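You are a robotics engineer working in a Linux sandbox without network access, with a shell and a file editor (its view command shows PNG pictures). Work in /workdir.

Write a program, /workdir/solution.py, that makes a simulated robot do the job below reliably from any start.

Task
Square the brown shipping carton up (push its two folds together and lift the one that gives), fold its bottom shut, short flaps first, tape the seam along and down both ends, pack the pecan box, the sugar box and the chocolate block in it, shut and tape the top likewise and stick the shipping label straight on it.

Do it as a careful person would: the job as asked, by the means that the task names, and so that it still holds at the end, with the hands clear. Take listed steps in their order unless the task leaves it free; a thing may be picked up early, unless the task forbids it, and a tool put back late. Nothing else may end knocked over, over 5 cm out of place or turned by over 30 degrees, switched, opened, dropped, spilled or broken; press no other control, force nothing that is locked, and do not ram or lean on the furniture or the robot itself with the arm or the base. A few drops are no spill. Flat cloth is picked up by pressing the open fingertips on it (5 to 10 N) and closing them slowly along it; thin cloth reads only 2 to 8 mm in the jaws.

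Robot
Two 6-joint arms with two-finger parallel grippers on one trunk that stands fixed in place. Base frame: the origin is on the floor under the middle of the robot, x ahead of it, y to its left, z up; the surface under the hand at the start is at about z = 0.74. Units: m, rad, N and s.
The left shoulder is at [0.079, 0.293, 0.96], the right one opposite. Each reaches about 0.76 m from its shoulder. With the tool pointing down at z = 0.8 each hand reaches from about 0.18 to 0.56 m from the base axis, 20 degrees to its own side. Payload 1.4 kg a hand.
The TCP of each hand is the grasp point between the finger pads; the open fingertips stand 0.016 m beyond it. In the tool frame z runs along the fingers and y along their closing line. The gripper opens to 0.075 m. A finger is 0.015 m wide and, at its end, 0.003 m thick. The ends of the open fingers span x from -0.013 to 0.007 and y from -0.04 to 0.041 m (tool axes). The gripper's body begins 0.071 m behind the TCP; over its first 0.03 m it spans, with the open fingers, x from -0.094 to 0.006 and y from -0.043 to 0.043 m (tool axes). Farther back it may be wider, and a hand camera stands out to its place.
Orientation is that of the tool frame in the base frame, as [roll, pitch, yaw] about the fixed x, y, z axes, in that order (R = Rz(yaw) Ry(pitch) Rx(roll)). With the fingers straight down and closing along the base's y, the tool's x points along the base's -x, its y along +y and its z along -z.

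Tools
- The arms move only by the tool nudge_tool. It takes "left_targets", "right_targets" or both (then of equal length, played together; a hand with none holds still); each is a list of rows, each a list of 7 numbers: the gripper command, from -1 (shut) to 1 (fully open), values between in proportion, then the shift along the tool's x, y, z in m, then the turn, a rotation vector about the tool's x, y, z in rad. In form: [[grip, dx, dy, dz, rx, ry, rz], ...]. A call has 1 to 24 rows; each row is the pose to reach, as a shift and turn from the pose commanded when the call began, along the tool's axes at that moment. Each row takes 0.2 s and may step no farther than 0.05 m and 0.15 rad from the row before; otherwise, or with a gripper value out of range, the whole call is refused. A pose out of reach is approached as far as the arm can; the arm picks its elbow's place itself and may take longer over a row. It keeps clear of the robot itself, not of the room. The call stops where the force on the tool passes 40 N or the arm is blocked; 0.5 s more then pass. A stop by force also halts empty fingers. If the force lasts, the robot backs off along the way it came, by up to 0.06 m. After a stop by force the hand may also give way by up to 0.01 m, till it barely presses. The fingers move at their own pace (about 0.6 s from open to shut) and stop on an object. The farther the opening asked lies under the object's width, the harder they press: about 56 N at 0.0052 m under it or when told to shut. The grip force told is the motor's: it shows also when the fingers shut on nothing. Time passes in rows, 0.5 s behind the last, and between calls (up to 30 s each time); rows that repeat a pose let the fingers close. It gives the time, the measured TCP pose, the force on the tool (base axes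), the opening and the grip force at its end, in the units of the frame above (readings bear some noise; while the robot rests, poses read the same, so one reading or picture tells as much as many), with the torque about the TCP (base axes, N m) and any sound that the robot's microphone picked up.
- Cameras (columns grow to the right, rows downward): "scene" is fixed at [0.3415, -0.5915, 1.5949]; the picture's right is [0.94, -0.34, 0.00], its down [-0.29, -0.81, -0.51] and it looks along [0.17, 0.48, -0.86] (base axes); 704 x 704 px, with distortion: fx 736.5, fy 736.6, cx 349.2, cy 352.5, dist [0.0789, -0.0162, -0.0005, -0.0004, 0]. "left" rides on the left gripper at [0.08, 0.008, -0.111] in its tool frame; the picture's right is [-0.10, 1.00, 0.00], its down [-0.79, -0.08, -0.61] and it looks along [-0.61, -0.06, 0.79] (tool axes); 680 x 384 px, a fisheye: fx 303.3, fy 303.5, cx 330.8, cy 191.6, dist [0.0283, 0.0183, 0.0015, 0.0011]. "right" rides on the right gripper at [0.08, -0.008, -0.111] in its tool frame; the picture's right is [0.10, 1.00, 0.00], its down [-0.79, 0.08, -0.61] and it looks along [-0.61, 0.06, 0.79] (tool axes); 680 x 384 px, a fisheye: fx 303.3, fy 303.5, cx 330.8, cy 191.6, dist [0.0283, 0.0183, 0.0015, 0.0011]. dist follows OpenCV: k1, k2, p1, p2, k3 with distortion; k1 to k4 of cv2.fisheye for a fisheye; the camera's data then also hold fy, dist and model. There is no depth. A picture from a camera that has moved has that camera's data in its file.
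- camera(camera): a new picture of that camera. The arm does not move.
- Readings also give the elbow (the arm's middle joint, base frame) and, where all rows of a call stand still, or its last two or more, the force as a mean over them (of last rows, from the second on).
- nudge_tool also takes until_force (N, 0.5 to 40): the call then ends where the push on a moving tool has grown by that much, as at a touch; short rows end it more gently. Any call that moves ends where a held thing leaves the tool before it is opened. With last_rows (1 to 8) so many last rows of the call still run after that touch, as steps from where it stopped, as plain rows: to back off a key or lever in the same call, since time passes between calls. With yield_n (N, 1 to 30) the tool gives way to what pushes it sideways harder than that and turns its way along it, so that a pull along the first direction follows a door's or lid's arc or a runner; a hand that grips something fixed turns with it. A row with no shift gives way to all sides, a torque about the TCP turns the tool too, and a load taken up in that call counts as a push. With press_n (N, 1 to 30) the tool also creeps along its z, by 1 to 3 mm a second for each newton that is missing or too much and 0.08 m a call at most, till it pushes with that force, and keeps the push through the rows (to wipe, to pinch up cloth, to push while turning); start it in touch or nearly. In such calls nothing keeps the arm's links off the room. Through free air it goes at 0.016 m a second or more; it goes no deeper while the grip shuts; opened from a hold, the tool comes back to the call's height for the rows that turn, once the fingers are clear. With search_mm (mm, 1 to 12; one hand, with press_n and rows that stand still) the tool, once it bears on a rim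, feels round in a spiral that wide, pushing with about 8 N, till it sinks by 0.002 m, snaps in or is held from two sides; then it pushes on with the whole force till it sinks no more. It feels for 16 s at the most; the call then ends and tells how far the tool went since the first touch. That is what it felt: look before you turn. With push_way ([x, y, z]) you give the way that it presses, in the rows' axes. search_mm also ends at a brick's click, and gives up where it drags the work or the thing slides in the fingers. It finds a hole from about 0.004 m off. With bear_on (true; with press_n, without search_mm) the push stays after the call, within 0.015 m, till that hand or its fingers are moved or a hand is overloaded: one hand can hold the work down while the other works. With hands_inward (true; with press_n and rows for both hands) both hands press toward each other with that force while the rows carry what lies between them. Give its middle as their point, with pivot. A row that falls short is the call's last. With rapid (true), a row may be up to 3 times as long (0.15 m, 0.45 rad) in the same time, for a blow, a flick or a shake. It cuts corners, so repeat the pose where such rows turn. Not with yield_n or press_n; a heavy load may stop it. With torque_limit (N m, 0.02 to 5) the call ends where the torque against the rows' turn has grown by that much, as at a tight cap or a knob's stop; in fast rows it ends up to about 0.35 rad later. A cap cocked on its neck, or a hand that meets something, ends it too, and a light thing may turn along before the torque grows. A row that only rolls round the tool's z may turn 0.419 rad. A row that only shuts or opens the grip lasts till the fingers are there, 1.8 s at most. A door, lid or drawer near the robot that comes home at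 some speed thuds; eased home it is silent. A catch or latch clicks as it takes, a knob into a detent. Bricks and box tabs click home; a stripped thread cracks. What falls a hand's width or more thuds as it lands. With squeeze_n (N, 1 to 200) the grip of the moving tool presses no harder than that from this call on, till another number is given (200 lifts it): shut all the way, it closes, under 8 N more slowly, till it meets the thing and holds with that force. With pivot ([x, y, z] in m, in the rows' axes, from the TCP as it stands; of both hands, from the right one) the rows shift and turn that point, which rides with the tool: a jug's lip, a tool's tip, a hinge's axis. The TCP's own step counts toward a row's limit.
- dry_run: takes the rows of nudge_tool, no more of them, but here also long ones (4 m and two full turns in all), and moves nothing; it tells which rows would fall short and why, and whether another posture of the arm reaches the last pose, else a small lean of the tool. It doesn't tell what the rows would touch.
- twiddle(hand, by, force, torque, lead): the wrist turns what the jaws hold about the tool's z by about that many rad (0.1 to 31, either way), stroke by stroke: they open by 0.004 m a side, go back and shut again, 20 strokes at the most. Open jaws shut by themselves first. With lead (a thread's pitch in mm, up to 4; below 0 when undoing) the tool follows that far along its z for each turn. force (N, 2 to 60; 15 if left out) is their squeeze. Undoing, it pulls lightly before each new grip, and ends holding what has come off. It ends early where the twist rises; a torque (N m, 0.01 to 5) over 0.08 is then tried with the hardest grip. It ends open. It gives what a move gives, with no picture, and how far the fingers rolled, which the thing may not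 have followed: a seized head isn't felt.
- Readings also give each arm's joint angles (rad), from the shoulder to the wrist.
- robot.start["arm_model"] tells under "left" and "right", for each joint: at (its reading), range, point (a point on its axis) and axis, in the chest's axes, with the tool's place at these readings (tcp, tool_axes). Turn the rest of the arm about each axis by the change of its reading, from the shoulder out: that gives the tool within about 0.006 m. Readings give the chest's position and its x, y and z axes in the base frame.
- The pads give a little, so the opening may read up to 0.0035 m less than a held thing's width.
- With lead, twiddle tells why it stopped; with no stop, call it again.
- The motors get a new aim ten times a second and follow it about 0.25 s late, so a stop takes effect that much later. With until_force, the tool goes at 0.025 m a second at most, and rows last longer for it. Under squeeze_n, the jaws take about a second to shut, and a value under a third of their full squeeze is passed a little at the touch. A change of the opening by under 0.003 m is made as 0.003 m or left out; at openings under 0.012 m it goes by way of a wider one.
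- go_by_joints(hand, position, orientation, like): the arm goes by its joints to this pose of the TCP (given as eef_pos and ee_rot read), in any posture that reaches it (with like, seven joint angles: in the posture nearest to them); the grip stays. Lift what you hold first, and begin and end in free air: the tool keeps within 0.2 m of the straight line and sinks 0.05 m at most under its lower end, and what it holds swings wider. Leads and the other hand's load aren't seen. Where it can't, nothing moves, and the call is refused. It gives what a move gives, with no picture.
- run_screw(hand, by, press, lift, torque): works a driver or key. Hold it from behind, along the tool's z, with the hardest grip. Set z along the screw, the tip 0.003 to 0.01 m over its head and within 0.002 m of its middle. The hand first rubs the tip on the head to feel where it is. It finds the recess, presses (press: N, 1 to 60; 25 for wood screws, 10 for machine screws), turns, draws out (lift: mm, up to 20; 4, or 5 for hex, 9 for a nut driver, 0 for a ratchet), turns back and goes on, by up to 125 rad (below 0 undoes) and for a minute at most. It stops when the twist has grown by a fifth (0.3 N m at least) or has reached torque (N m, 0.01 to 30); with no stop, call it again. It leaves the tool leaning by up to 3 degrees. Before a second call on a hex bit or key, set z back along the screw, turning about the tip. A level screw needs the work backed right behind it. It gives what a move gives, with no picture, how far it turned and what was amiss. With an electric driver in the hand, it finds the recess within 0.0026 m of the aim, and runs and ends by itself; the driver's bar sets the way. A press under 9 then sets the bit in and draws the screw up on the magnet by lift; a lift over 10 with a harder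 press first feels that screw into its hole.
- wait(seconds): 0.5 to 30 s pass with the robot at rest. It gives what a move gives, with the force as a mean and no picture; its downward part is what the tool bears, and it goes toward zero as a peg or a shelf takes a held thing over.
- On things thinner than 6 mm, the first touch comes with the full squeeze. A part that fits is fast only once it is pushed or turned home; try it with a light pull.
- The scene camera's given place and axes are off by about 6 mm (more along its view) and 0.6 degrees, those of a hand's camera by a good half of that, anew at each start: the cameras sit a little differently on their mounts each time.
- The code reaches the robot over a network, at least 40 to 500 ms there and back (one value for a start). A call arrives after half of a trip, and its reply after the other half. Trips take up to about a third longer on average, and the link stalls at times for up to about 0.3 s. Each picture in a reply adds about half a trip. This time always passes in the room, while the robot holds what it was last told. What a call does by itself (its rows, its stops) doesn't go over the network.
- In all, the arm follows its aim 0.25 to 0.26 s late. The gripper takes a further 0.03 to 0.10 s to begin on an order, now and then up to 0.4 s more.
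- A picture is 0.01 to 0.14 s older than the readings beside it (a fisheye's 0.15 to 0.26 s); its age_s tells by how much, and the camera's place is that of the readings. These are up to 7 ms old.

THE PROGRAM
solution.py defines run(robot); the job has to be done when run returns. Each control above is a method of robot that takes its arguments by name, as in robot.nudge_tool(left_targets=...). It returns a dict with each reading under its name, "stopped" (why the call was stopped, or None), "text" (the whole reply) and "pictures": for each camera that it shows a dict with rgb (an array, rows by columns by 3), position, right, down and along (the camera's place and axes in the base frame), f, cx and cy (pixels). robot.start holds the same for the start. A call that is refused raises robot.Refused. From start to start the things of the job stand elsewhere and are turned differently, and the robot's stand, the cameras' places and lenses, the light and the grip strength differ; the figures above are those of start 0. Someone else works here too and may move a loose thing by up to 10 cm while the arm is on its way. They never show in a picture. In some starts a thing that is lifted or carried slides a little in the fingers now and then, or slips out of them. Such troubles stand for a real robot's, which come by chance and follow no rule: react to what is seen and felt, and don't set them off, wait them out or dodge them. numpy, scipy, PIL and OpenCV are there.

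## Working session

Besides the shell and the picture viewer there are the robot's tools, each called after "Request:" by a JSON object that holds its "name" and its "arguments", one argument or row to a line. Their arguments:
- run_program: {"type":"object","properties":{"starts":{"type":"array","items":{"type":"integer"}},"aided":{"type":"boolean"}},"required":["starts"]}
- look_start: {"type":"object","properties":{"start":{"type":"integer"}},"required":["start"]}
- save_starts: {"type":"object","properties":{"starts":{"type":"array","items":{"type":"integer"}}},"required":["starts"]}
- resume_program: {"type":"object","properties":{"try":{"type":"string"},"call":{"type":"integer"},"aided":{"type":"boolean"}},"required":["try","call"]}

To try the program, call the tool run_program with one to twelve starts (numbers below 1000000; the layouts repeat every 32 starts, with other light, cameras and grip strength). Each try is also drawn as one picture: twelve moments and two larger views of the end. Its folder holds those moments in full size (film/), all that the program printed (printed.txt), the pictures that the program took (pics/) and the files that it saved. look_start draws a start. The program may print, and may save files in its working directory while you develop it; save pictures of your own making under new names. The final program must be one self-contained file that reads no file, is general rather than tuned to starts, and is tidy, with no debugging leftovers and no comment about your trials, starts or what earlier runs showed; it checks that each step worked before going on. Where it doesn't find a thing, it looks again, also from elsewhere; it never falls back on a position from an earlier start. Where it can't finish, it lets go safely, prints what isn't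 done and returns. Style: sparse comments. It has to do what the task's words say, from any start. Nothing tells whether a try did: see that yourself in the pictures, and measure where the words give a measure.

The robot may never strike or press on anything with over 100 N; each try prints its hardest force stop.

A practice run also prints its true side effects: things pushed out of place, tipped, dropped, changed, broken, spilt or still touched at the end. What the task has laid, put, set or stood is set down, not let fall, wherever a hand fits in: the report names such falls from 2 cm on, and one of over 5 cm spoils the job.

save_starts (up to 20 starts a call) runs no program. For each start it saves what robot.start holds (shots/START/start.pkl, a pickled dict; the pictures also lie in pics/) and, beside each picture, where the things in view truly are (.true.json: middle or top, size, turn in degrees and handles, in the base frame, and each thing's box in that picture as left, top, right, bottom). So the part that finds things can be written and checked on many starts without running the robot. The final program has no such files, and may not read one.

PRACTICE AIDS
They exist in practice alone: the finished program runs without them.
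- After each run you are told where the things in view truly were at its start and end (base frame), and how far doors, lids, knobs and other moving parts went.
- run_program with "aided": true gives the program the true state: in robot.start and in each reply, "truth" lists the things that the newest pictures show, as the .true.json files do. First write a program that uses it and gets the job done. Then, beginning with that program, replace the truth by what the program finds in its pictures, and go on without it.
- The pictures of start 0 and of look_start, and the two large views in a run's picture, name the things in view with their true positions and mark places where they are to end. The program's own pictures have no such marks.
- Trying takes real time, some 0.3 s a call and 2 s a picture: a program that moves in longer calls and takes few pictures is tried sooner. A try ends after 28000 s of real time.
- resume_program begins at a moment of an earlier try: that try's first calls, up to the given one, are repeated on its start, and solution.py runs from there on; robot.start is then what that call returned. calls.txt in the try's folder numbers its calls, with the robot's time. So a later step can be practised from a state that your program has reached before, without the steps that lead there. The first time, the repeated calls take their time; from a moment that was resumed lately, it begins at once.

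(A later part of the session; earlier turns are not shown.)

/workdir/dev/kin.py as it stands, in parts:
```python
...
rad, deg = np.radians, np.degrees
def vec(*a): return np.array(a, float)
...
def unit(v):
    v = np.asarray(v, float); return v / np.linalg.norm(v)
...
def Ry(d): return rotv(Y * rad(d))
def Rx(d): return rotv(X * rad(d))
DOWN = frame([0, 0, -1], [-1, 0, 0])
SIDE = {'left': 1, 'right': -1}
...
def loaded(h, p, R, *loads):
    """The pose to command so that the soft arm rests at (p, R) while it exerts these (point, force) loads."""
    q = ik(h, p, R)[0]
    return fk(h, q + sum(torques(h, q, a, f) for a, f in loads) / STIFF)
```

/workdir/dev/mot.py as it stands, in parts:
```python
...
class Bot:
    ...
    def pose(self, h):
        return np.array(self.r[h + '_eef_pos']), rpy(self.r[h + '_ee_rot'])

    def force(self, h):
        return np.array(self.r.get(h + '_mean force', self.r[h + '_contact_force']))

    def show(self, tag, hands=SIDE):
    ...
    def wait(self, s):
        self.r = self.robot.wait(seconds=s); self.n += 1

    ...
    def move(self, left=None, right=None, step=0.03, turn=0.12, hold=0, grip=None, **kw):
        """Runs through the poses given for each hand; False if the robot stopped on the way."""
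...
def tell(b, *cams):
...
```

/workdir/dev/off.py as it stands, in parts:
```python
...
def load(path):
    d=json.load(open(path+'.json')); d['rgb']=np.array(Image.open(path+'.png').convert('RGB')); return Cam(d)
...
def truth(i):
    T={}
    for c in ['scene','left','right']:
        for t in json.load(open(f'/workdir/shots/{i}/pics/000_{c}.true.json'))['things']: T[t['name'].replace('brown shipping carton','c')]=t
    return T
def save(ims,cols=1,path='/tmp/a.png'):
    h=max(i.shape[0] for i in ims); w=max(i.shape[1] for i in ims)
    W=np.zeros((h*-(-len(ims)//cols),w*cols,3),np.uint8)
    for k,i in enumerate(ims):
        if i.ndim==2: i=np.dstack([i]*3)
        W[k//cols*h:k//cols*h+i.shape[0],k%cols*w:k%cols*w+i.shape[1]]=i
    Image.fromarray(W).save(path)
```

```bash
cd /workdir; ls; ls dev runs; cat dev/kin.py; cat dev/mot.py
```

```text
dev
pics
runs
shots
solution.py
start0
dev:
cam.py
e1.py
e2.py
e3.py
e4.py
kin.py
lib0.py
mont.py
mot.py
off.py

runs:
003_start2
004_start2
005_start27
006_start27
007_start27
008_start27
009_start27
010_start27
011_start27
012_start27
import pickle, time
import numpy as np
import cv2
from scipy.spatial.transform import Rotation as Rot
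np.set_printoptions(precision=4, suppress=True, linewidth=200)

X, Y, Z = np.eye(3)
rad, deg = np.radians, np.degrees
def vec(*a): return np.array(a, float)
def rpy(r): return Rot.from_euler('xyz', r).as_matrix()
def to_rpy(R): return Rot.from_matrix(R).as_euler('xyz')
def rotv(v): return Rot.from_rotvec(np.asarray(v, float)).as_matrix()
def logr(R): return Rot.from_matrix(R).as_rotvec()
def unit(v):
    v = np.asarray(v, float); return v / np.linalg.norm(v)
def frame(z, x):
    z = unit(z); x = np.asarray(x, float); x = unit(x - z * (x @ z))
    return np.column_stack([x, np.cross(z, x), z])
def Rz(d): return rotv(Z * rad(d))
def Ry(d): return rotv(Y * rad(d))
def Rx(d): return rotv(X * rad(d))
DOWN = frame([0, 0, -1], [-1, 0, 0])
SIDE = {'left': 1, 'right': -1}
LO = vec(-2.583, -1.536, 0.035, -1.536, 0.035, -2.059)
HI = vec(3.019, 2.059, 3.054, 1.536, 3.107, 2.059)

def ik(h, p, R):
    """Joint angles for a tool pose, and the least distance to a joint limit (below 0: out of reach)."""
    s = SIDE[h]
    w = p - 0.1663 * R[:, 2] - 0.044 * R[:, 0] - vec(0.06, 0.3 * s, 0.96)
    az = np.arctan2(w[1], w[0])
    e, n = vec(np.cos(az), np.sin(az), 0), vec(-np.sin(az), np.cos(az), 0)
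    z = R[:, 2]
    pitch = np.arctan2(z @ e, z[2]) % (2 * np.pi)
    q5 = np.arccos(np.clip(-s * (z @ n), -1, 1))
    a = w @ e - 0.02 - 0.074 * np.sin(pitch)
    b = w[2] - 0.074 * np.cos(pitch)
    l1, l2, off = 0.264, np.hypot(0.06, 0.245), np.arctan2(0.06, 0.245)
    c = (a * a + b * b - l1 * l1 - l2 * l2) / (2 * l1 * l2)
    bend = np.arccos(np.clip(c, -1, 1))
    q2 = np.arctan2(a, b) - np.arctan2(l2 * np.sin(bend), l1 + l2 * np.cos(bend))
    q3 = bend + off
    q4 = pitch - q2 - q3
    x0 = np.cos(pitch) * e - np.sin(pitch) * Z
    q6 = -s * np.arctan2(R[:, 0] @ np.cross(z, x0), R[:, 0] @ x0)
    q = vec(-s * az, q2, q3, q4, q5, q6)
    margin = min((q - LO).min(), (HI - q).min(), bend - 0.15 if c < 1 else (1 - c) * 3 - 0.15)
    return q, margin

def links(h, q):
    s = SIDE[h]; az = -s * q[0]
    e = vec(np.cos(az), np.sin(az), 0)
    d = lambda t: np.sin(t) * e + np.cos(t) * Z
    sh = vec(0.06, 0.3 * s, 0.96) + 0.02 * e
    el = sh + 0.264 * d(q[1])
    j4 = el + 0.245 * d(q[1] + q[2]) - 0.06 * d(q[1] + q[2] + np.pi / 2)
    return sh, el, j4, j4 + 0.074 * d(q[1] + q[2] + q[3])

STIFF = vec(80, 80, 80, 40, 10, 10)

def fk(h, q):
    s = SIDE[h]
    R = rotv(Z * -s * q[0]) @ rotv(Y * (q[1] + q[2] + q[3])) @ rotv(X * s * (np.pi / 2 - q[4])) @ rotv(Z * -s * q[5])
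    return links(h, q)[3] + 0.1663 * R[:, 2] + 0.044 * R[:, 0], R

def axes(h, q):
    s = SIDE[h]
    sh, el, j4, w = links(h, q)
    A = rotv(Z * -s * q[0]); B = A @ rotv(Y * (q[1] + q[2] + q[3]))
    z = B @ rotv(X * s * (np.pi / 2 - q[4])) @ Z
    return np.array([vec(0.06, 0.3 * s, 0.96), sh, el, j4, w, w]), np.array([-s * Z, A @ Y, A @ Y, A @ Y, -s * B @ X, -s * z])

def torques(h, q, point, force):
    P, A = axes(h, q)
    return np.einsum('ij,ij->i', A, np.cross(point - P, force))

def loaded(h, p, R, *loads):
    """The pose to command so that the soft arm rests at (p, R) while it exerts these (point, force) loads."""
    q = ik(h, p, R)[0]
    return fk(h, q + sum(torques(h, q, a, f) for a, f in loads) / STIFF)

LOG = []

class Bot:
    def __init__(self, robot):
        self.robot = robot
        self.r = robot.start
        self.cmd = {h: self.pose(h) for h in SIDE}
        self.grip = {h: float(np.clip(self.r[h + '_width'] / 0.0375 - 1, -1, 1)) for h in SIDE}
        for h in SIDE:
            if self.r[h + '_gripper_force'] > 5: self.grip[h] = -1.0
        self.truth = {}
        self.n = 0
        self.note(robot.start)

    def note(self, r):
        for t in r.get('truth') or []:
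            self.truth[t['name'].replace('brown shipping carton', 'c')] = t

    def pose(self, h):
        return np.array(self.r[h + '_eef_pos']), rpy(self.r[h + '_ee_rot'])

    def force(self, h):
        return np.array(self.r.get(h + '_mean force', self.r[h + '_contact_force']))

    def show(self, tag, hands=SIDE):
        s = '#%d %s t=%.0f' % (self.n, tag, self.r['time'])
        for h in hands:
            p, R = self.pose(h)
            s += ' | %s p%s e%s a%s F%s w%.4f' % (h[0], np.round(p, 3), np.round((p - self.cmd[h][0]) * 1000).astype(int), np.round(deg(logr(R @ self.cmd[h][1].T)), 1), np.round(self.force(h), 0), self.r[h + '_width'])
        if self.r.get('stopped'): s += ' STOP ' + str(self.r['stopped'])
        for k in self.r:
            if 'sound' in k or 'hear' in k: s += ' %s:%s' % (k, self.r[k])
        print(s)

    def look(self, cam):
        r = self.robot.camera(camera=cam); self.n += 1
        self.note(r)
        return r['pictures'][cam]

    def wait(self, s):
        self.r = self.robot.wait(seconds=s); self.n += 1

    def jump(self, h, p, R):
        self.r = self.robot.go_by_joints(hand=h, position=[float(v) for v in p], orientation=[float(v) for v in to_rpy(R)])
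        self.n += 1
        self.cmd[h] = (np.array(p, float), R)

    def move(self, left=None, right=None, step=0.03, turn=0.12, hold=0, grip=None, **kw):
        """Runs through the poses given for each hand; False if the robot stopped on the way."""
        ways = {h: (w if isinstance(w, list) else [w]) for h, w in (('left', left), ('right', right)) if w is not None}
        self.grip.update(grip or {})
        rows = {h: [] for h in ways}
        at = {h: self.cmd[h] for h in ways}
        for i in range(max(map(len, ways.values()))):
            to = {h: w[min(i, len(w) - 1)] for h, w in ways.items()}
            spin = {h: logr(to[h][1] @ at[h][1].T) for h in ways}
            n = max(1, *(int(np.ceil(max(np.linalg.norm(to[h][0] - at[h][0]) / step, np.linalg.norm(spin[h]) / turn) - 1e-6)) for h in ways))
            for h in ways:
                rows[h] += [(at[h][0] + (to[h][0] - at[h][0]) * k / n, rotv(spin[h] * k / n) @ at[h][1]) for k in range(1, n + 1)]
            at = to
        for h in ways:
            rows[h] += [rows[h][-1]] * hold
            worst = min(ik(h, *r)[1] for r in rows[h])
            if worst < 0: print('   limit', h, round(worst, 3), min((ik(h, *r) for r in rows[h]), key=lambda a: a[1])[0])
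        total = len(next(iter(rows.values())))
        calls = -(-total // 24)
        for c in range(calls):
            part = {h: rows[h][c * total // calls:(c + 1) * total // calls] for h in ways}
            args = {}
            for h in ways:
                p0, R0 = self.cmd[h]
                args[h + '_targets'] = [[float(self.grip[h]), *map(float, R0.T @ (p - p0)), *map(float, logr(R0.T @ R))] for p, R in part[h]]
            self.r = self.robot.nudge_tool(**args, **kw); self.n += 1
            LOG.append(({h: part[h][-1] if h in part else self.cmd[h] for h in SIDE}, {k: v for k, v in self.r.items() if k not in ('pictures', 'truth', 'text')}))
            if self.r['stopped']:
                for h in ways: self.cmd[h] = self.pose(h)
                return False
            for h in ways: self.cmd[h] = part[h][-1]
        return True

    def go(self, h, *poses, grip=None, **kw):
        return self.move(**{h: list(poses)}, grip=None if grip is None else {h: grip}, **kw)

    def by(self, h, d, **kw):
        return self.go(h, (self.cmd[h][0] + np.asarray(d, float), self.cmd[h][1]), **kw)

    def jaws(self, h, g, **kw):
        return self.go(h, self.cmd[h], grip=g, **kw)

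def opening(w): return w / 0.0375 - 1

def tell(b, *cams):
    b.truth = {}
    for c in cams: b.look(c)
    T = b.truth
    s = ' '.join('%s=%.1f' % (''.join(w[0] for w in n.split()[1:]), t['now']) for n, t in T.items() if 'now' in t)
    for n in ('c', 'c inside'):
        if n in T: s += ' %s %s y%s t%s' % (n, T[n].get('centre', T[n].get('top')), T[n]['yaw'], T[n].get('tilt'))
    print('   T:', s)
```

```bash
cd /workdir; cat dev/e3.py; cat dev/cam.py dev/off.py dev/mont.py; cat runs/012_start27/printed.txt | tail -60
```

```text
def run(robot):
    b = Bot(robot)
    cx, yl = 0.42, 0.21
    corr={h:np.zeros(3) for h in SIDE}
    def P(h,p,tilt,F=(0,0,0)):
        R=Rx(-SIDE[h]*tilt)@Ry(-20)@DOWN
        return loaded(h,p+corr[h]-0.016*R[:,2],R,(p,vec(*F)))
    def tipof(h):
        p,R=b.pose(h); return p+0.016*R[:,2]
    b.move(left=[P('left',vec(cx,yl+0.022,z),5) for z in (0.86,0.736)], right=[P('right',vec(cx,yl-0.392,z),5) for z in (0.86,0.742)], grip={'left':-1,'right':-1})
    b.move(left=P('left',vec(cx,yl+0.010,0.738),5,(0,-3,-2)),right=P('right',vec(cx,yl-0.376,0.745),5,(0,3,0)),step=0.008)
    out=[]
    def theta():
        tell(b,'left')
        return [x['now'] if 'back' not in n else 180-x['now'] for n,x in b.truth.items() if 'wall' in n][0]
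    th=2
    def step(F,zr,yr=-0.376,tl=5,tr=5):
        d=unit(vec(0,0.38,0) if th<10 else tipof('left')-tipof('right'))
        b.move(left=P('left',vec(cx,yl+0.010,0.738),tl,-F*d-2*Z),right=P('right',vec(cx,yl+yr,zr),tr,F*d+Z*.5),step=0.015)
        for h in SIDE: corr[h][0]-=0.4*(tipof(h)[0]-cx)
        b.show('F%d'%F)
        t=theta()
        out.append('F%d th%.1f gap%.3f L%s R%s f%.0f,%.0f'%(F,t,np.linalg.norm(tipof('left')-tipof('right')),tipof('left').round(3),tipof('right').round(3),b.force('left')[1],b.force('right')[1]))
        return t
    for F in (10,16,20,23,26,28,30,32,34,36):
        th=step(F,0.76)
        if th>12: break
    for F in (20,16,13,11,10,9):
        a=rad(min(th+10,105))
        th=step(F,0.74+0.16*np.sin(a),-0.215-0.16*np.cos(a),5+th/4,5+th/3)
    tell(b,'scene','right')
    b.move(right=(b.pose('right')[0]-0.04*Y,b.pose('right')[1]),left=b.pose('left'),step=0.01); out.append(str(theta()))
    b.wait(5); out.append(str(theta())); tell(b,'scene')
    print(' '*1200+'\n'+'\n'.join(out))
    pickle.dump(LOG,open('log.pkl','wb'))

class Cam:
    def __init__(self, pic):
        self.rgb = np.asarray(pic['rgb']) if 'rgb' in pic else None
        self.p = np.array(pic['position'], float)
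        u, _, v = np.linalg.svd(np.column_stack([pic['right'], pic['down'], pic['along']]))
        self.R = u @ v
        self.f = vec(pic['f'], pic.get('fy', pic['f']))
        self.c = vec(pic['cx'], pic['cy'])
        self.k = np.array(pic.get('dist', [0] * 5), float)
        self.fisheye = pic.get('model') == 'fisheye'

    def project(self, P):
        q = (np.asarray(P, float) - self.p) @ self.R
        k = self.k
        if self.fisheye:
            r = np.maximum(np.hypot(q[..., 0], q[..., 1]), 1e-9)
            t = np.arctan2(r, q[..., 2]); t2 = t * t
            uv = q[..., :2] * (t * (1 + t2 * (k[0] + t2 * (k[1] + t2 * (k[2] + t2 * k[3])))) / r)[..., None]
        else:
            x, y = np.moveaxis(np.clip(q[..., :2] / np.maximum(q[..., 2:], 1e-3), -1.2, 1.2), -1, 0)
            r2 = x * x + y * y
            g = 1 + r2 * (k[0] + r2 * (k[1] + r2 * k[4]))
            uv = np.stack([x * g + 2 * k[2] * x * y + k[3] * (r2 + 2 * x * x), y * g + k[2] * (r2 + 2 * y * y) + 2 * k[3] * x * y], -1)
        return uv * self.f + self.c

    def rays(self, uv):
        m = (np.asarray(uv, float) - self.c) / self.f
        k = self.k
        if self.fisheye:
            r = np.maximum(np.linalg.norm(m, axis=-1), 1e-9); t = r.copy()
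            for _ in range(12):
                t2 = t * t
                t = r / (1 + t2 * (k[0] + t2 * (k[1] + t2 * (k[2] + t2 * k[3]))))
            d = np.concatenate([m * (np.sin(t) / r)[..., None], np.cos(t)[..., None]], -1)
        else:
            K = np.array([[self.f[0], 0, self.c[0]], [0, self.f[1], self.c[1]], [0, 0, 1]])
            n = cv2.undistortPoints(np.asarray(uv, float).reshape(-1, 1, 2), K, k).reshape(m.shape)
            d = np.concatenate([n, np.ones_like(n[..., :1])], -1)
            d /= np.linalg.norm(d, axis=-1, keepdims=True)
        return d @ self.R.T

    def hit(self, uv, z):
        d = self.rays(uv)
        return self.p + d * ((z - self.p[2]) / np.minimum(d[..., 2:], -1e-6))

    def flat(self, origin, ex, ey, nx, ny, img=None):
        """The picture resampled on a plane: pixel (column i, row j) is origin + i ex + j ey."""
        P = origin + np.arange(nx)[None, :, None] * ex + np.arange(ny)[:, None, None] * ey
        uv = self.project(P).astype(np.float32)
        return cv2.remap(self.rgb if img is None else img, uv[..., 0], uv[..., 1], cv2.INTER_LINEAR)
import json,glob,os
from PIL import Image
for f in ['kin','cam']: exec(open(f'/workdir/dev/{f}.py').read())
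def rundir(run): return sorted(glob.glob('/workdir/runs/*'))[-1] if run=='last' else glob.glob(f'/workdir/runs/{run}*')[0]
def load(path):
    d=json.load(open(path+'.json')); d['rgb']=np.array(Image.open(path+'.png').convert('RGB')); return Cam(d)
def pic(run,name): return load(f'{rundir(run)}/pics/{name}')
def truth(i):
    T={}
    for c in ['scene','left','right']:
        for t in json.load(open(f'/workdir/shots/{i}/pics/000_{c}.true.json'))['things']: T[t['name'].replace('brown shipping carton','c')]=t
    return T
def save(ims,cols=1,path='/tmp/a.png'):
    h=max(i.shape[0] for i in ims); w=max(i.shape[1] for i in ims)
    W=np.zeros((h*-(-len(ims)//cols),w*cols,3),np.uint8)
    for k,i in enumerate(ims):
        if i.ndim==2: i=np.dstack([i]*3)
        W[k//cols*h:k//cols*h+i.shape[0],k%cols*w:k%cols*w+i.shape[1]]=i
    Image.fromarray(W).save(path)
import sys,glob,os
from PIL import Image, ImageDraw
# usage: mont.py run cols width pattern...   (pattern: glob within pics/, optional @x0,y0,x1,y1 crop)
run=sys.argv[1]; cols=int(sys.argv[2]); w=int(sys.argv[3])
d=sorted(glob.glob('/workdir/runs/*'))[-1] if run=='last' else glob.glob(f'/workdir/runs/{run}*')[0]
ims=[]
for pat in sys.argv[4:]:
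    crop=None
    if '@' in pat: pat,c=pat.split('@'); crop=tuple(map(int,c.split(',')))
    fs=sorted(glob.glob(f'{d}/{pat}' if '/' in pat else f'{d}/pics/{pat}.png'))
    for f in fs:
        if os.path.basename(f).startswith('000') and '000' not in pat: continue
        im=Image.open(f).convert('RGB')
        if crop: im=im.crop(crop)
        im=im.resize((w,int(w*im.height/im.width)),Image.LANCZOS)
        ImageDraw.Draw(im).text((3,3),os.path.basename(f)[:-4],fill=(255,255,0)); ims.append(im)
rows=[ims[i:i+cols] for i in range(0,len(ims),cols)]
W=Image.new('RGB',(w*cols,sum(max(i.height for i in r) for r in rows))); y=0
for r in rows:
    for k,i in enumerate(r): W.paste(i,(k*w,y))
    y+=max(i.height for i in r)
W.save('/tmp/a.png'); print(d,W.size,len(ims))
#3 F10 t=6 | l p[0.411 0.215 0.753] e[ 5 40 -5] a[ 8.5 -0.9  3. ] F[-0. 10.  0.] w0.0000 | r p[ 0.402 -0.161  0.772] e[ -8 -42 -17] a[-9.1  1.9 -2.8] F[-2. -9.  0.] w0.0000
   T: lw=2.0 rw=2.0 bw=178.0 lbf=0.0 rbf=-0.0 rtf=-0.0 ltf=0.0 fbf=0.0 bbf=0.0 btf=0.0 c [0.42, 0.102, 0.744] y-92.0 t1 c inside [0.371, 0.106, 0.826] y-92.0 tNone
#5 F16 t=7 | l p[0.409 0.214 0.754] e[  7  66 -13] a[14.6 -1.2  5.1] F[ 0. 14. -0.] w0.0000 | r p[ 0.403 -0.159  0.776] e[ -6 -68 -22] a[-15.1   1.5  -4.5] F[  1. -12.  -1.] w0.0000
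   T: lw=2.0 rw=2.0 bw=178.0 lbf=0.0 rbf=-0.0 ltf=0.0 rtf=-0.0 fbf=0.0 bbf=0.0 btf=0.0 c [0.42, 0.103, 0.746] y-91.0 t2 c inside [0.37, 0.107, 0.828] y-91.0 tNone
#7 F20 t=9 | l p[0.409 0.212 0.753] e[  9  83 -19] a[18.5 -1.7  6.1] F[ 2. 19. -0.] w0.0000 | r p[ 0.403 -0.158  0.776] e[ -6 -86 -30] a[-18.6   1.4  -5.5] F[ -1. -18.   0.] w0.0000
   T: lw=2.1 rw=2.1 bw=177.9 lbf=0.0 rbf=-0.0 ltf=0.0 rtf=-0.0 fbf=0.0 bbf=0.0 btf=0.0 c [0.419, 0.103, 0.746] y-91.0 t2 c inside [0.37, 0.107, 0.828] y-91.0 tNone
#9 F23 t=10 | l p[0.409 0.212 0.754] e[ 10  95 -24] a[21.5 -1.9  6.7] F[-0. 21.  1.] w0.0000 | r p[ 0.404 -0.157  0.776] e[ -5 -98 -36] a[-21.7   1.9  -6.2] F[ -2. -21.   1.] w0.0000
   T: lw=2.1 rw=2.1 bw=177.9 lbf=0.0 rbf=-0.0 ltf=0.0 rtf=-0.0 fbf=0.0 bbf=0.0 btf=0.0 c [0.42, 0.103, 0.746] y-91.0 t2 c inside [0.37, 0.107, 0.828] y-91.0 tNone
#11 F26 t=11 | l p[0.409 0.211 0.753] e[ 12 107 -30] a[24.4 -2.2  7.9] F[-0. 24.  3.] w0.0000 | r p[ 0.406 -0.156  0.777] e[  -4 -110  -41] a[-24.6   1.8  -6.6] F[ -2. -24.   2.] w0.0000
   T: lw=7.7 rw=7.7 bw=172.3 lbf=0.0 rbf=-0.0 ltf=0.0 rtf=-0.0 fbf=0.0 bbf=0.0 btf=0.0 c [0.42, 0.102, 0.742] y-91.0 t0 c inside [0.37, 0.103, 0.823] y-91.0 tNone
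#13 F28 t=12 | l p[0.408 0.21  0.753] e[ 12 115 -34] a[26.4 -2.1  8.1] F[-1. 25.  3.] w0.0000 | r p[ 0.406 -0.155  0.78 ] e[  -4 -118  -43] a[-26.7   1.7  -6.9] F[ -2. -25.   2.] w0.0000
   T: lw=8.7 rw=8.7 bw=171.3 lbf=0.0 rbf=-0.0 ltf=0.0 rtf=-0.0 fbf=0.0 bbf=0.0 btf=0.0 c [0.42, 0.102, 0.742] y-91.0 t0 c inside [0.37, 0.103, 0.823] y-91.0 tNone
#15 F30 t=13 | l p[0.409 0.209 0.754] e[ 12 122 -38] a[28.4 -1.9  8.4] F[-1. 27.  0.] w0.0000 | r p[ 0.408 -0.154  0.781] e[  -2 -126  -47] a[-28.6   1.5  -7.4] F[ -1. -27.   2.] w0.0000
   T: lw=9.3 rw=9.3 bw=170.7 lbf=0.0 rbf=-0.0 ltf=0.0 rtf=-0.0 fbf=0.0 bbf=0.0 btf=0.0 c [0.421, 0.102, 0.742] y-91.0 t0 c inside [0.371, 0.102, 0.823] y-91.0 tNone
#17 F32 t=14 | l p[0.408 0.209 0.754] e[ 13 130 -42] a[30.2 -2.1  8.9] F[-2. 29.  2.] w0.0000 | r p[ 0.41  -0.154  0.782] e[   0 -134  -50] a[-30.4   1.1  -8.1] F[ -2. -31.   4.] w0.0000
   T: lw=9.7 rw=9.7 bw=170.3 lbf=0.0 rbf=-0.0 ltf=0.0 rtf=-0.0 fbf=0.0 bbf=0.0 btf=0.0 c [0.421, 0.102, 0.742] y-90.0 t0 c inside [0.371, 0.102, 0.823] y-90.0 tNone
#19 F34 t=16 | l p[0.405 0.23  0.753] e[0 0 0] a[0. 0. 0.] F[-2.  3.  7.] w0.0000 | r p[ 0.404 -0.171  0.781] e[0 0 0] a[0. 0. 0.] F[-0. -0.  1.] w0.0000 STOP stopped in row 1 (left hand): the arm was blocked (hand on something outside); the commanded pose is now the measured one
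   T: rw=2.0 lw=2.0 bw=178.0 rbf=-0.0 lbf=0.0 rtf=-0.0 bbf=0.0 ltf=0.0 fbf=0.0 btf=0.0 c [0.421, 0.102, 0.742] y-90.0 t0 c inside [0.371, 0.102, 0.823] y-90.0 tNone
#21 F36 t=19 | l p[0.399 0.05  0.828] e[  3 -14  23] a[-6.5 -0.6  0.4] F[0. 1. 0.] w0.0000 | r p[0.42  0.005 0.861] e[10  9 19] a[ 5.3 -1.9 -1.2] F[1. 1. 0.] w0.0000
   T: lw=2.0 fbf=0.0 lbf=0.0 bw=178.0 ltf=0.0 ftf=0.2 rw=2.0 btf=0.0 bbf=0.0 rtf=-0.0 c [0.419, 0.067, 0.742] y-88.0 t0 c inside [0.37, 0.065, 0.823] y-88.0 tNone
#23 F20 t=21 | l p[0.431 0.108 0.788] e[  2 -21  16] a[-7.5 -0.4  0. ] F[-2. -0.  0.] w0.0000 | r p[ 0.445 -0.053  0.83 ] e[ 8 14 11] a[ 5.5 -1.1 -1. ] F[ 0.  0. -1.] w0.0000
   T: lw=2.0 bw=178.0 ltf=0.0 rw=2.0 ftf=0.2 btf=0.0 lbf=0.0 rtf=-0.0 fbf=0.0 bbf=0.0 c [0.419, 0.067, 0.742] y-88.0 t0 c inside [0.37, 0.065, 0.823] y-88.0 tNone
#25 F16 t=22 | l p[0.428 0.126 0.777] e[  1 -21  11] a[-7.5  0.3  0.3] F[-0.  0. -1.] w0.0000 | r p[ 0.435 -0.07   0.819] e[ 5 15  7] a[ 5.3 -0.5 -0.8] F[-0.  1.  0.] w0.0000
   T: lw=2.0 bw=178.0 rw=2.0 ltf=0.0 btf=0.0 lbf=0.0 ftf=0.2 rtf=-0.0 bbf=0.0 fbf=0.0 c [0.419, 0.067, 0.742] y-88.0 t0 c inside [0.37, 0.065, 0.823] y-88.0 tNone
#27 F13 t=24 | l p[0.427 0.139 0.77 ] e[  3 -22   9] a[-7.4  0.1  0.2] F[ 0.  1. -0.] w0.0000 | r p[ 0.431 -0.085  0.812] e[ 6 14  5] a[ 5.4 -0.7 -1.1] F[1. 1. 0.] w0.0000
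   T: lw=2.0 bw=178.0 rw=2.0 ltf=0.0 btf=0.0 rtf=-0.0 lbf=0.0 bbf=0.0 ftf=0.2 rbf=-0.0 c [0.419, 0.067, 0.742] y-88.0 t0 c inside [0.37, 0.065, 0.823] y-88.0 tNone
#29 F11 t=25 | l p[0.423 0.149 0.766] e[  2 -21   7] a[-7.1  0.   0.2] F[-2.  1.  0.] w0.0000 | r p[ 0.427 -0.093  0.808] e[ 7 16  5] a[ 5.3 -0.6 -1.1] F[2. 0. 1.] w0.0000
   T: bw=178.0 lw=2.0 rw=2.0 ltf=0.0 btf=0.0 rtf=-0.0 bbf=0.0 lbf=0.0 rbf=-0.0 ftf=0.2 c [0.419, 0.067, 0.742] y-88.0 t0 c inside [0.37, 0.065, 0.823] y-88.0 tNone
#31 F10 t=26 | l p[0.422 0.153 0.765] e[  3 -22   7] a[-7.6  0.2 -0. ] F[-1. -0.  0.] w0.0000 | r p[ 0.423 -0.099  0.806] e[ 6 16  4] a[ 5.7 -0.5 -0.9] F[ 2. -0.  0.] w0.0000
   T: bw=178.0 lw=2.0 rw=2.0 ltf=0.0 bbf=0.0 rbf=-0.0 btf=0.0 lbf=0.0 rtf=-0.0 ftf=0.2 c [0.419, 0.067, 0.742] y-88.0 t0 c inside [0.37, 0.065, 0.823] y-88.0 tNone
#33 F9 t=27 | l p[0.419 0.158 0.762] e[  2 -22   5] a[-7.5  0.4  0.2] F[0. 0. 0.] w0.0000 | r p[ 0.42  -0.103  0.805] e[ 6 16  5] a[ 5.8 -0.7 -1. ] F[ 2.  0. -1.] w0.0000
   T: bw=178.0 rw=2.0 lw=2.0 rbf=-0.0 bbf=0.0 ltf=0.0 lbf=0.0 rtf=-0.0 btf=0.0 ftf=0.2 c [0.419, 0.067, 0.742] y-88.0 t0 c inside [0.37, 0.065, 0.823] y-88.0 tNone
   T: bw=178.0 rw=2.0 lw=2.0 rbf=-0.0 bbf=0.0 ltf=0.0 lbf=0.0 rtf=-0.0 btf=0.0 ftf=0.2 c [0.419, 0.067, 0.742] y-88.0 t0 c inside [0.37, 0.065, 0.823] y-88.0 tNone
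   T: lw=2.0 rw=2.0 bw=178.0 ltf=0.0 rbf=-0.0 lbf=0.0 rtf=-0.0 bbf=0.0 btf=0.0 ftf=0.2 c [0.419, 0.067, 0.742] y-88.0 t0 c inside [0.37, 0.065, 0.823] y-88.0 tNone
   T: lw=2.0 rw=2.0 bw=178.0 ltf=0.0 rbf=-0.0 lbf=0.0 rtf=-0.0 bbf=0.0 btf=0.0 ftf=0.2 c [0.419, 0.067, 0.742] y-88.0 t0 c inside [0.37, 0.065, 0.823] y-88.0 tNone
   T: lw=2.0 rw=2.0 bw=178.0 ltf=0.0 rbf=-0.0 lbf=0.0 rtf=-0.0 bbf=0.0 btf=0.0 ftf=0.2 c [0.419, 0.067, 0.742] y-88.0 t0 c inside [0.37, 0.065, 0.823] y-88.0 tNone
                                                                                                                                                                                                                                                                                                                                                                                                                                                                                                                                                                                                                                                                                                                                                                                                                                                                                                                                                                                                                                                                                                                                                                                                                                                
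F10 th2.0 gap0.373 L[0.416 0.213 0.738] R[ 0.406 -0.159  0.756] f10,-9
F16 th2.0 gap0.370 L[0.414 0.212 0.739] R[ 0.408 -0.157  0.761] f14,-12
F20 th2.1 gap0.367 L[0.414 0.211 0.738] R[ 0.407 -0.156  0.761] f19,-18
F23 th2.1 gap0.366 L[0.413 0.21  0.738] R[ 0.408 -0.155  0.761] f21,-21
F26 th7.7 gap0.363 L[0.413 0.209 0.738] R[ 0.409 -0.154  0.762] f24,-24
F28 th8.7 gap0.362 L[0.413 0.208 0.738] R[ 0.41  -0.153  0.764] f25,-25
F30 th9.3 gap0.361 L[0.413 0.207 0.739] R[ 0.412 -0.153  0.766] f27,-27
F32 th9.7 gap0.360 L[0.413 0.207 0.739] R[ 0.413 -0.152  0.767] f29,-31
F34 th2.0 gap0.401 L[0.409 0.23  0.738] R[ 0.407 -0.17   0.765] f3,-0
F36 th2.0 gap0.044 L[0.402 0.038 0.818] R[0.423 0.017 0.85 ] f1,1
F20 th2.0 gap0.150 L[0.436 0.099 0.775] R[ 0.449 -0.045  0.817] f-0,0
F16 th2.0 gap0.186 L[0.433 0.118 0.764] R[ 0.44  -0.063  0.805] f0,1
F13 th2.0 gap0.215 L[0.432 0.132 0.757] R[ 0.437 -0.079  0.799] f1,1
F11 th2.0 gap0.234 L[0.428 0.142 0.752] R[ 0.433 -0.087  0.794] f1,0
F10 th2.0 gap0.243 L[0.427 0.146 0.751] R[ 0.428 -0.093  0.792] f-0,-0
F9 th2.0 gap0.253 L[0.424 0.152 0.748] R[ 0.425 -0.098  0.791] f0,0
2.0
2.0
```

```bash
cd /workdir; python3 - <<'E'
from PIL import Image
ims=[Image.open(f'shots/{i}/pics/000_scene.png').convert('RGB') for i in (27,2)]
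W=Image.new('RGB',(1408,704)); W.paste(ims[0],(0,0)); W.paste(ims[1],(704,0)); W.save('/tmp/a.png')
E
python3 -c "
import json
for t in json.load(open('/workdir/shots/27/pics/000_scene.true.json'))['things']: print(t)
"
```

```text
{'name': 'brown shipping carton', 'centre': [0.425, 0.1, 0.742], 'size': [0.22, 0.111, 0.004], 'yaw': -90.0, 'tilt': 0, 'foot_top_z': [0.74, 0.743]}
{'name': 'pecan box', 'centre': [0.436, 0.316, 0.762], 'size': [0.115, 0.055, 0.045], 'yaw': 87.0, 'tilt': 0, 'foot_top_z': [0.74, 0.785], 'box': [228, 126, 269, 201]}
{'name': 'brown shipping carton inside', 'top': [0.375, 0.1, 0.823], 'size': [0.208, 0.148], 'yaw': -90.0}
{'name': 'sugar box', 'centre': [0.275, -0.273, 0.762], 'size': [0.1, 0.052, 0.044], 'yaw': 75.0, 'tilt': 0, 'foot_top_z': [0.74, 0.784], 'box': [236, 509, 296, 624]}
{'name': 'chocolate block', 'centre': [0.29, 0.36, 0.753], 'size': [0.085, 0.05, 0.026], 'yaw': -92.0, 'tilt': 0, 'foot_top_z': [0.74, 0.766], 'box': [112, 148, 156, 206]}
{'name': 'shipping label', 'centre': [0.518, 0.31, 0.815], 'size': [0.076, 0.114, 0.0], 'yaw': -90.0, 'tilt': 0, 'foot_top_z': [0.814, 0.816], 'box': [246, 101, 336, 153]}
{'name': 'brown shipping carton back bottom flap', 'centre': [0.329, -0.06, 0.751], 'handles': [[0.296, -0.096, 0.751]], 'moves': 'turns', 'axis': [0.0, -1.0, 0.0], 'pivot': [0.369, -0.06, 0.751], 'now': 0.0, 'shut_open': [90.0, 0.0], 'box': [195, 317, 314, 479]}
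{'name': 'brown shipping carton right bottom flap', 'centre': [0.333, -0.09, 0.745], 'handles': [[0.3, -0.064, 0.744]], 'moves': 'turns', 'axis': [0.0, 1.0, -0.03], 'pivot': [0.373, -0.09, 0.745], 'now': -0.0, 'shut_open': [90.0, 0.0], 'box': [251, 454, 313, 480]}
{'name': 'brown shipping carton left bottom flap', 'centre': [0.333, 0.13, 0.748], 'handles': [[0.3, 0.104, 0.749]], 'moves': 'turns', 'axis': [0.0, -1.0, 0.03], 'pivot': [0.373, 0.13, 0.748], 'now': 0.0, 'shut_open': [90.0, 0.0], 'box': [191, 239, 257, 333]}
{'name': 'brown shipping carton back wall', 'centre': [0.425, -0.06, 0.751], 'moves': 'turns', 'axis': [-1.0, 0.0, 0.0], 'pivot': [0.425, -0.17, 0.749], 'now': 178.0, 'shut_open': [90.0, 0.0], 'box': [254, 290, 403, 457]}
{'name': 'brown shipping carton front bottom flap', 'centre': [0.329, 0.1, 0.742], 'handles': [[0.296, 0.136, 0.742]], 'moves': 'turns', 'axis': [0.0, 1.0, 0.0], 'pivot': [0.369, 0.1, 0.742], 'now': 0.0, 'shut_open': [90.0, 0.0], 'box': [188, 315, 254, 374]}
{'name': 'brown shipping carton left wall', 'centre': [0.425, 0.13, 0.748], 'moves': 'turns', 'axis': [-1.0, 0.0, 0.0], 'pivot': [0.425, 0.05, 0.749], 'now': 2.0, 'shut_open': [90.0, 0.0], 'box': [224, 214, 331, 314]}
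{'name': 'label feeder', 'centre': [0.544, 0.31, 0.777], 'size': [0.12, 0.118, 0.075], 'yaw': -90.0, 'tilt': 0, 'foot_top_z': [0.74, 0.815], 'box': [258, 89, 359, 195]}
{'name': 'brown shipping carton right wall', 'centre': [0.425, -0.09, 0.745], 'moves': 'turns', 'axis': [-1.0, 0.0, 0.0], 'pivot': [0.425, -0.01, 0.743], 'now': 2.0, 'shut_open': [90.0, 0.0], 'box': [317, 426, 399, 457]}
{'name': 'brown shipping carton left top flap', 'centre': [0.517, 0.13, 0.748], 'handles': [[0.55, 0.13, 0.748]], 'moves': 'turns', 'axis': [0.0, 1.0, -0.03], 'pivot': [0.477, 0.13, 0.748], 'now': 0.0, 'shut_open': [90.0, 0.0], 'box': [290, 200, 385, 291]}
{'name': 'brown shipping carton back top flap', 'centre': [0.521, -0.06, 0.751], 'handles': [[0.554, -0.06, 0.751]], 'moves': 'turns', 'axis': [0.0, 1.0, 0.0], 'pivot': [0.481, -0.06, 0.751], 'now': 0.0, 'shut_open': [90.0, 0.0], 'box': [335, 274, 461, 422]}
```

View /tmp/a.png

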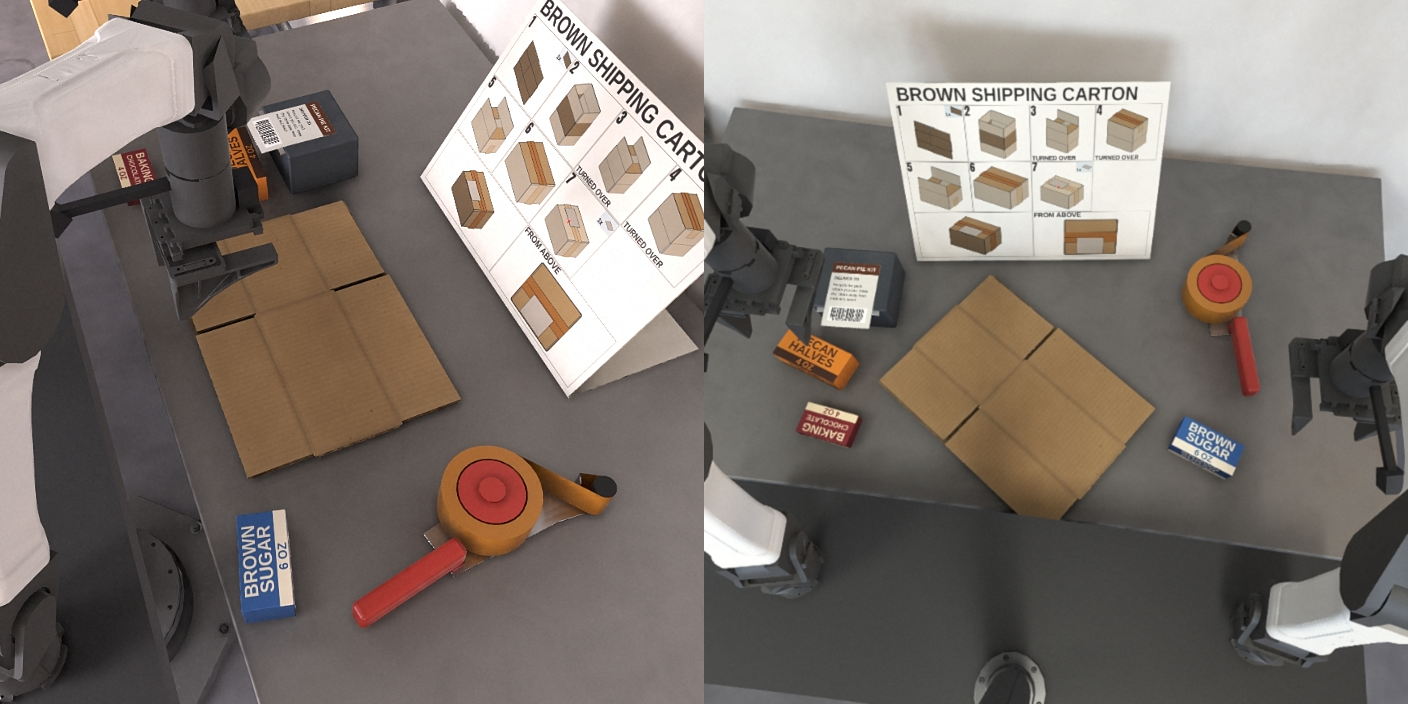

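```bash
cd /workdir; cat > dev/e5.py <<'E'
def run(robot):
    b = Bot(robot)
    cx, yl = 0.42, 0.21
    corr={h:np.zeros(3) for h in SIDE}
    def P(h,p,tilt,F=(0,0,0)):
        R=Rx(-SIDE[h]*tilt)@Ry(-20)@DOWN
        return loaded(h,p+corr[h]-0.016*R[:,2],R,(p,vec(*F)))
    def tipof(h):
        p,R=b.pose(h); return p+0.016*R[:,2]
    b.move(left=[P('left',vec(cx,yl+0.022,z),5) for z in (0.86,0.736)], right=[P('right',vec(cx,yl-0.392,z),5) for z in (0.86,0.742)], grip={'left':-1,'right':-1})
    b.move(left=P('left',vec(cx,yl+0.010,0.738),5,(0,-3,-2)),right=P('right',vec(cx,yl-0.376,0.745),5,(0,3,0)),step=0.008)
    out=[]
    def theta():
        tell(b,'left')
        w=[x['now'] if 'back' not in n else 180-x['now'] for n,x in b.truth.items() if 'wall' in n]
        if not w:
            tell(b,'scene'); w=[x['now'] if 'back' not in n else 180-x['now'] for n,x in b.truth.items() if 'wall' in n]
        return w[0]
    def step(F,a,tl=5,tr=5):
        C=vec(cx,-0.01-0.16*np.cos(rad(a)),0.7435+0.16*np.sin(rad(a)))
        d=unit(vec(cx,yl,0.7435)-C)
        b.move(left=P('left',vec(cx,yl+0.010,0.738),tl,-F*d[1]*Y-2*Z),right=P('right',C+vec(0,0.004,-0.008),tr,F*d),step=0.015)
        for h in SIDE: corr[h][0]-=0.4*(tipof(h)[0]-cx)
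        b.show('F%d'%F)
        t=theta()
        c=b.truth.get('c',{})
        out.append('F%d a%d th%.1f L%s R%s f%s%s y%s t%s'%(F,a,t,tipof('left').round(3),tipof('right').round(3),b.force('left')[1:].round(),b.force('right')[1:].round(),c.get('yaw'),c.get('tilt')))
        return t
    for F in (10,16,20,23,26,28,30):
        th=step(F,10)
        if th>6: break
    for F,a in ((24,14),(21,18),(18,24),(16,30),(14,38),(12,46),(10,55),(9,65),(8,75),(8,85),(8,95),(8,105)):
        th=step(F,a,5+a/3,5-a/8)
    tell(b,'scene','right')
    b.move(right=(b.pose('right')[0]-0.04*Y+0.03*Z,b.pose('right')[1]),left=b.pose('left'),step=0.01); out.append(str(theta()))
    b.move(right=(b.pose('right')[0]-0.06*Y+0.03*Z,b.pose('right')[1]),left=b.pose('left'),step=0.01); out.append(str(theta()))
    b.wait(10); out.append(str(theta())); tell(b,'scene')
    print(' '*1200+'\n'+'\n'.join(out))
E
cat dev/kin.py dev/mot.py dev/e5.py > solution.py
```

```text
(no output)
```

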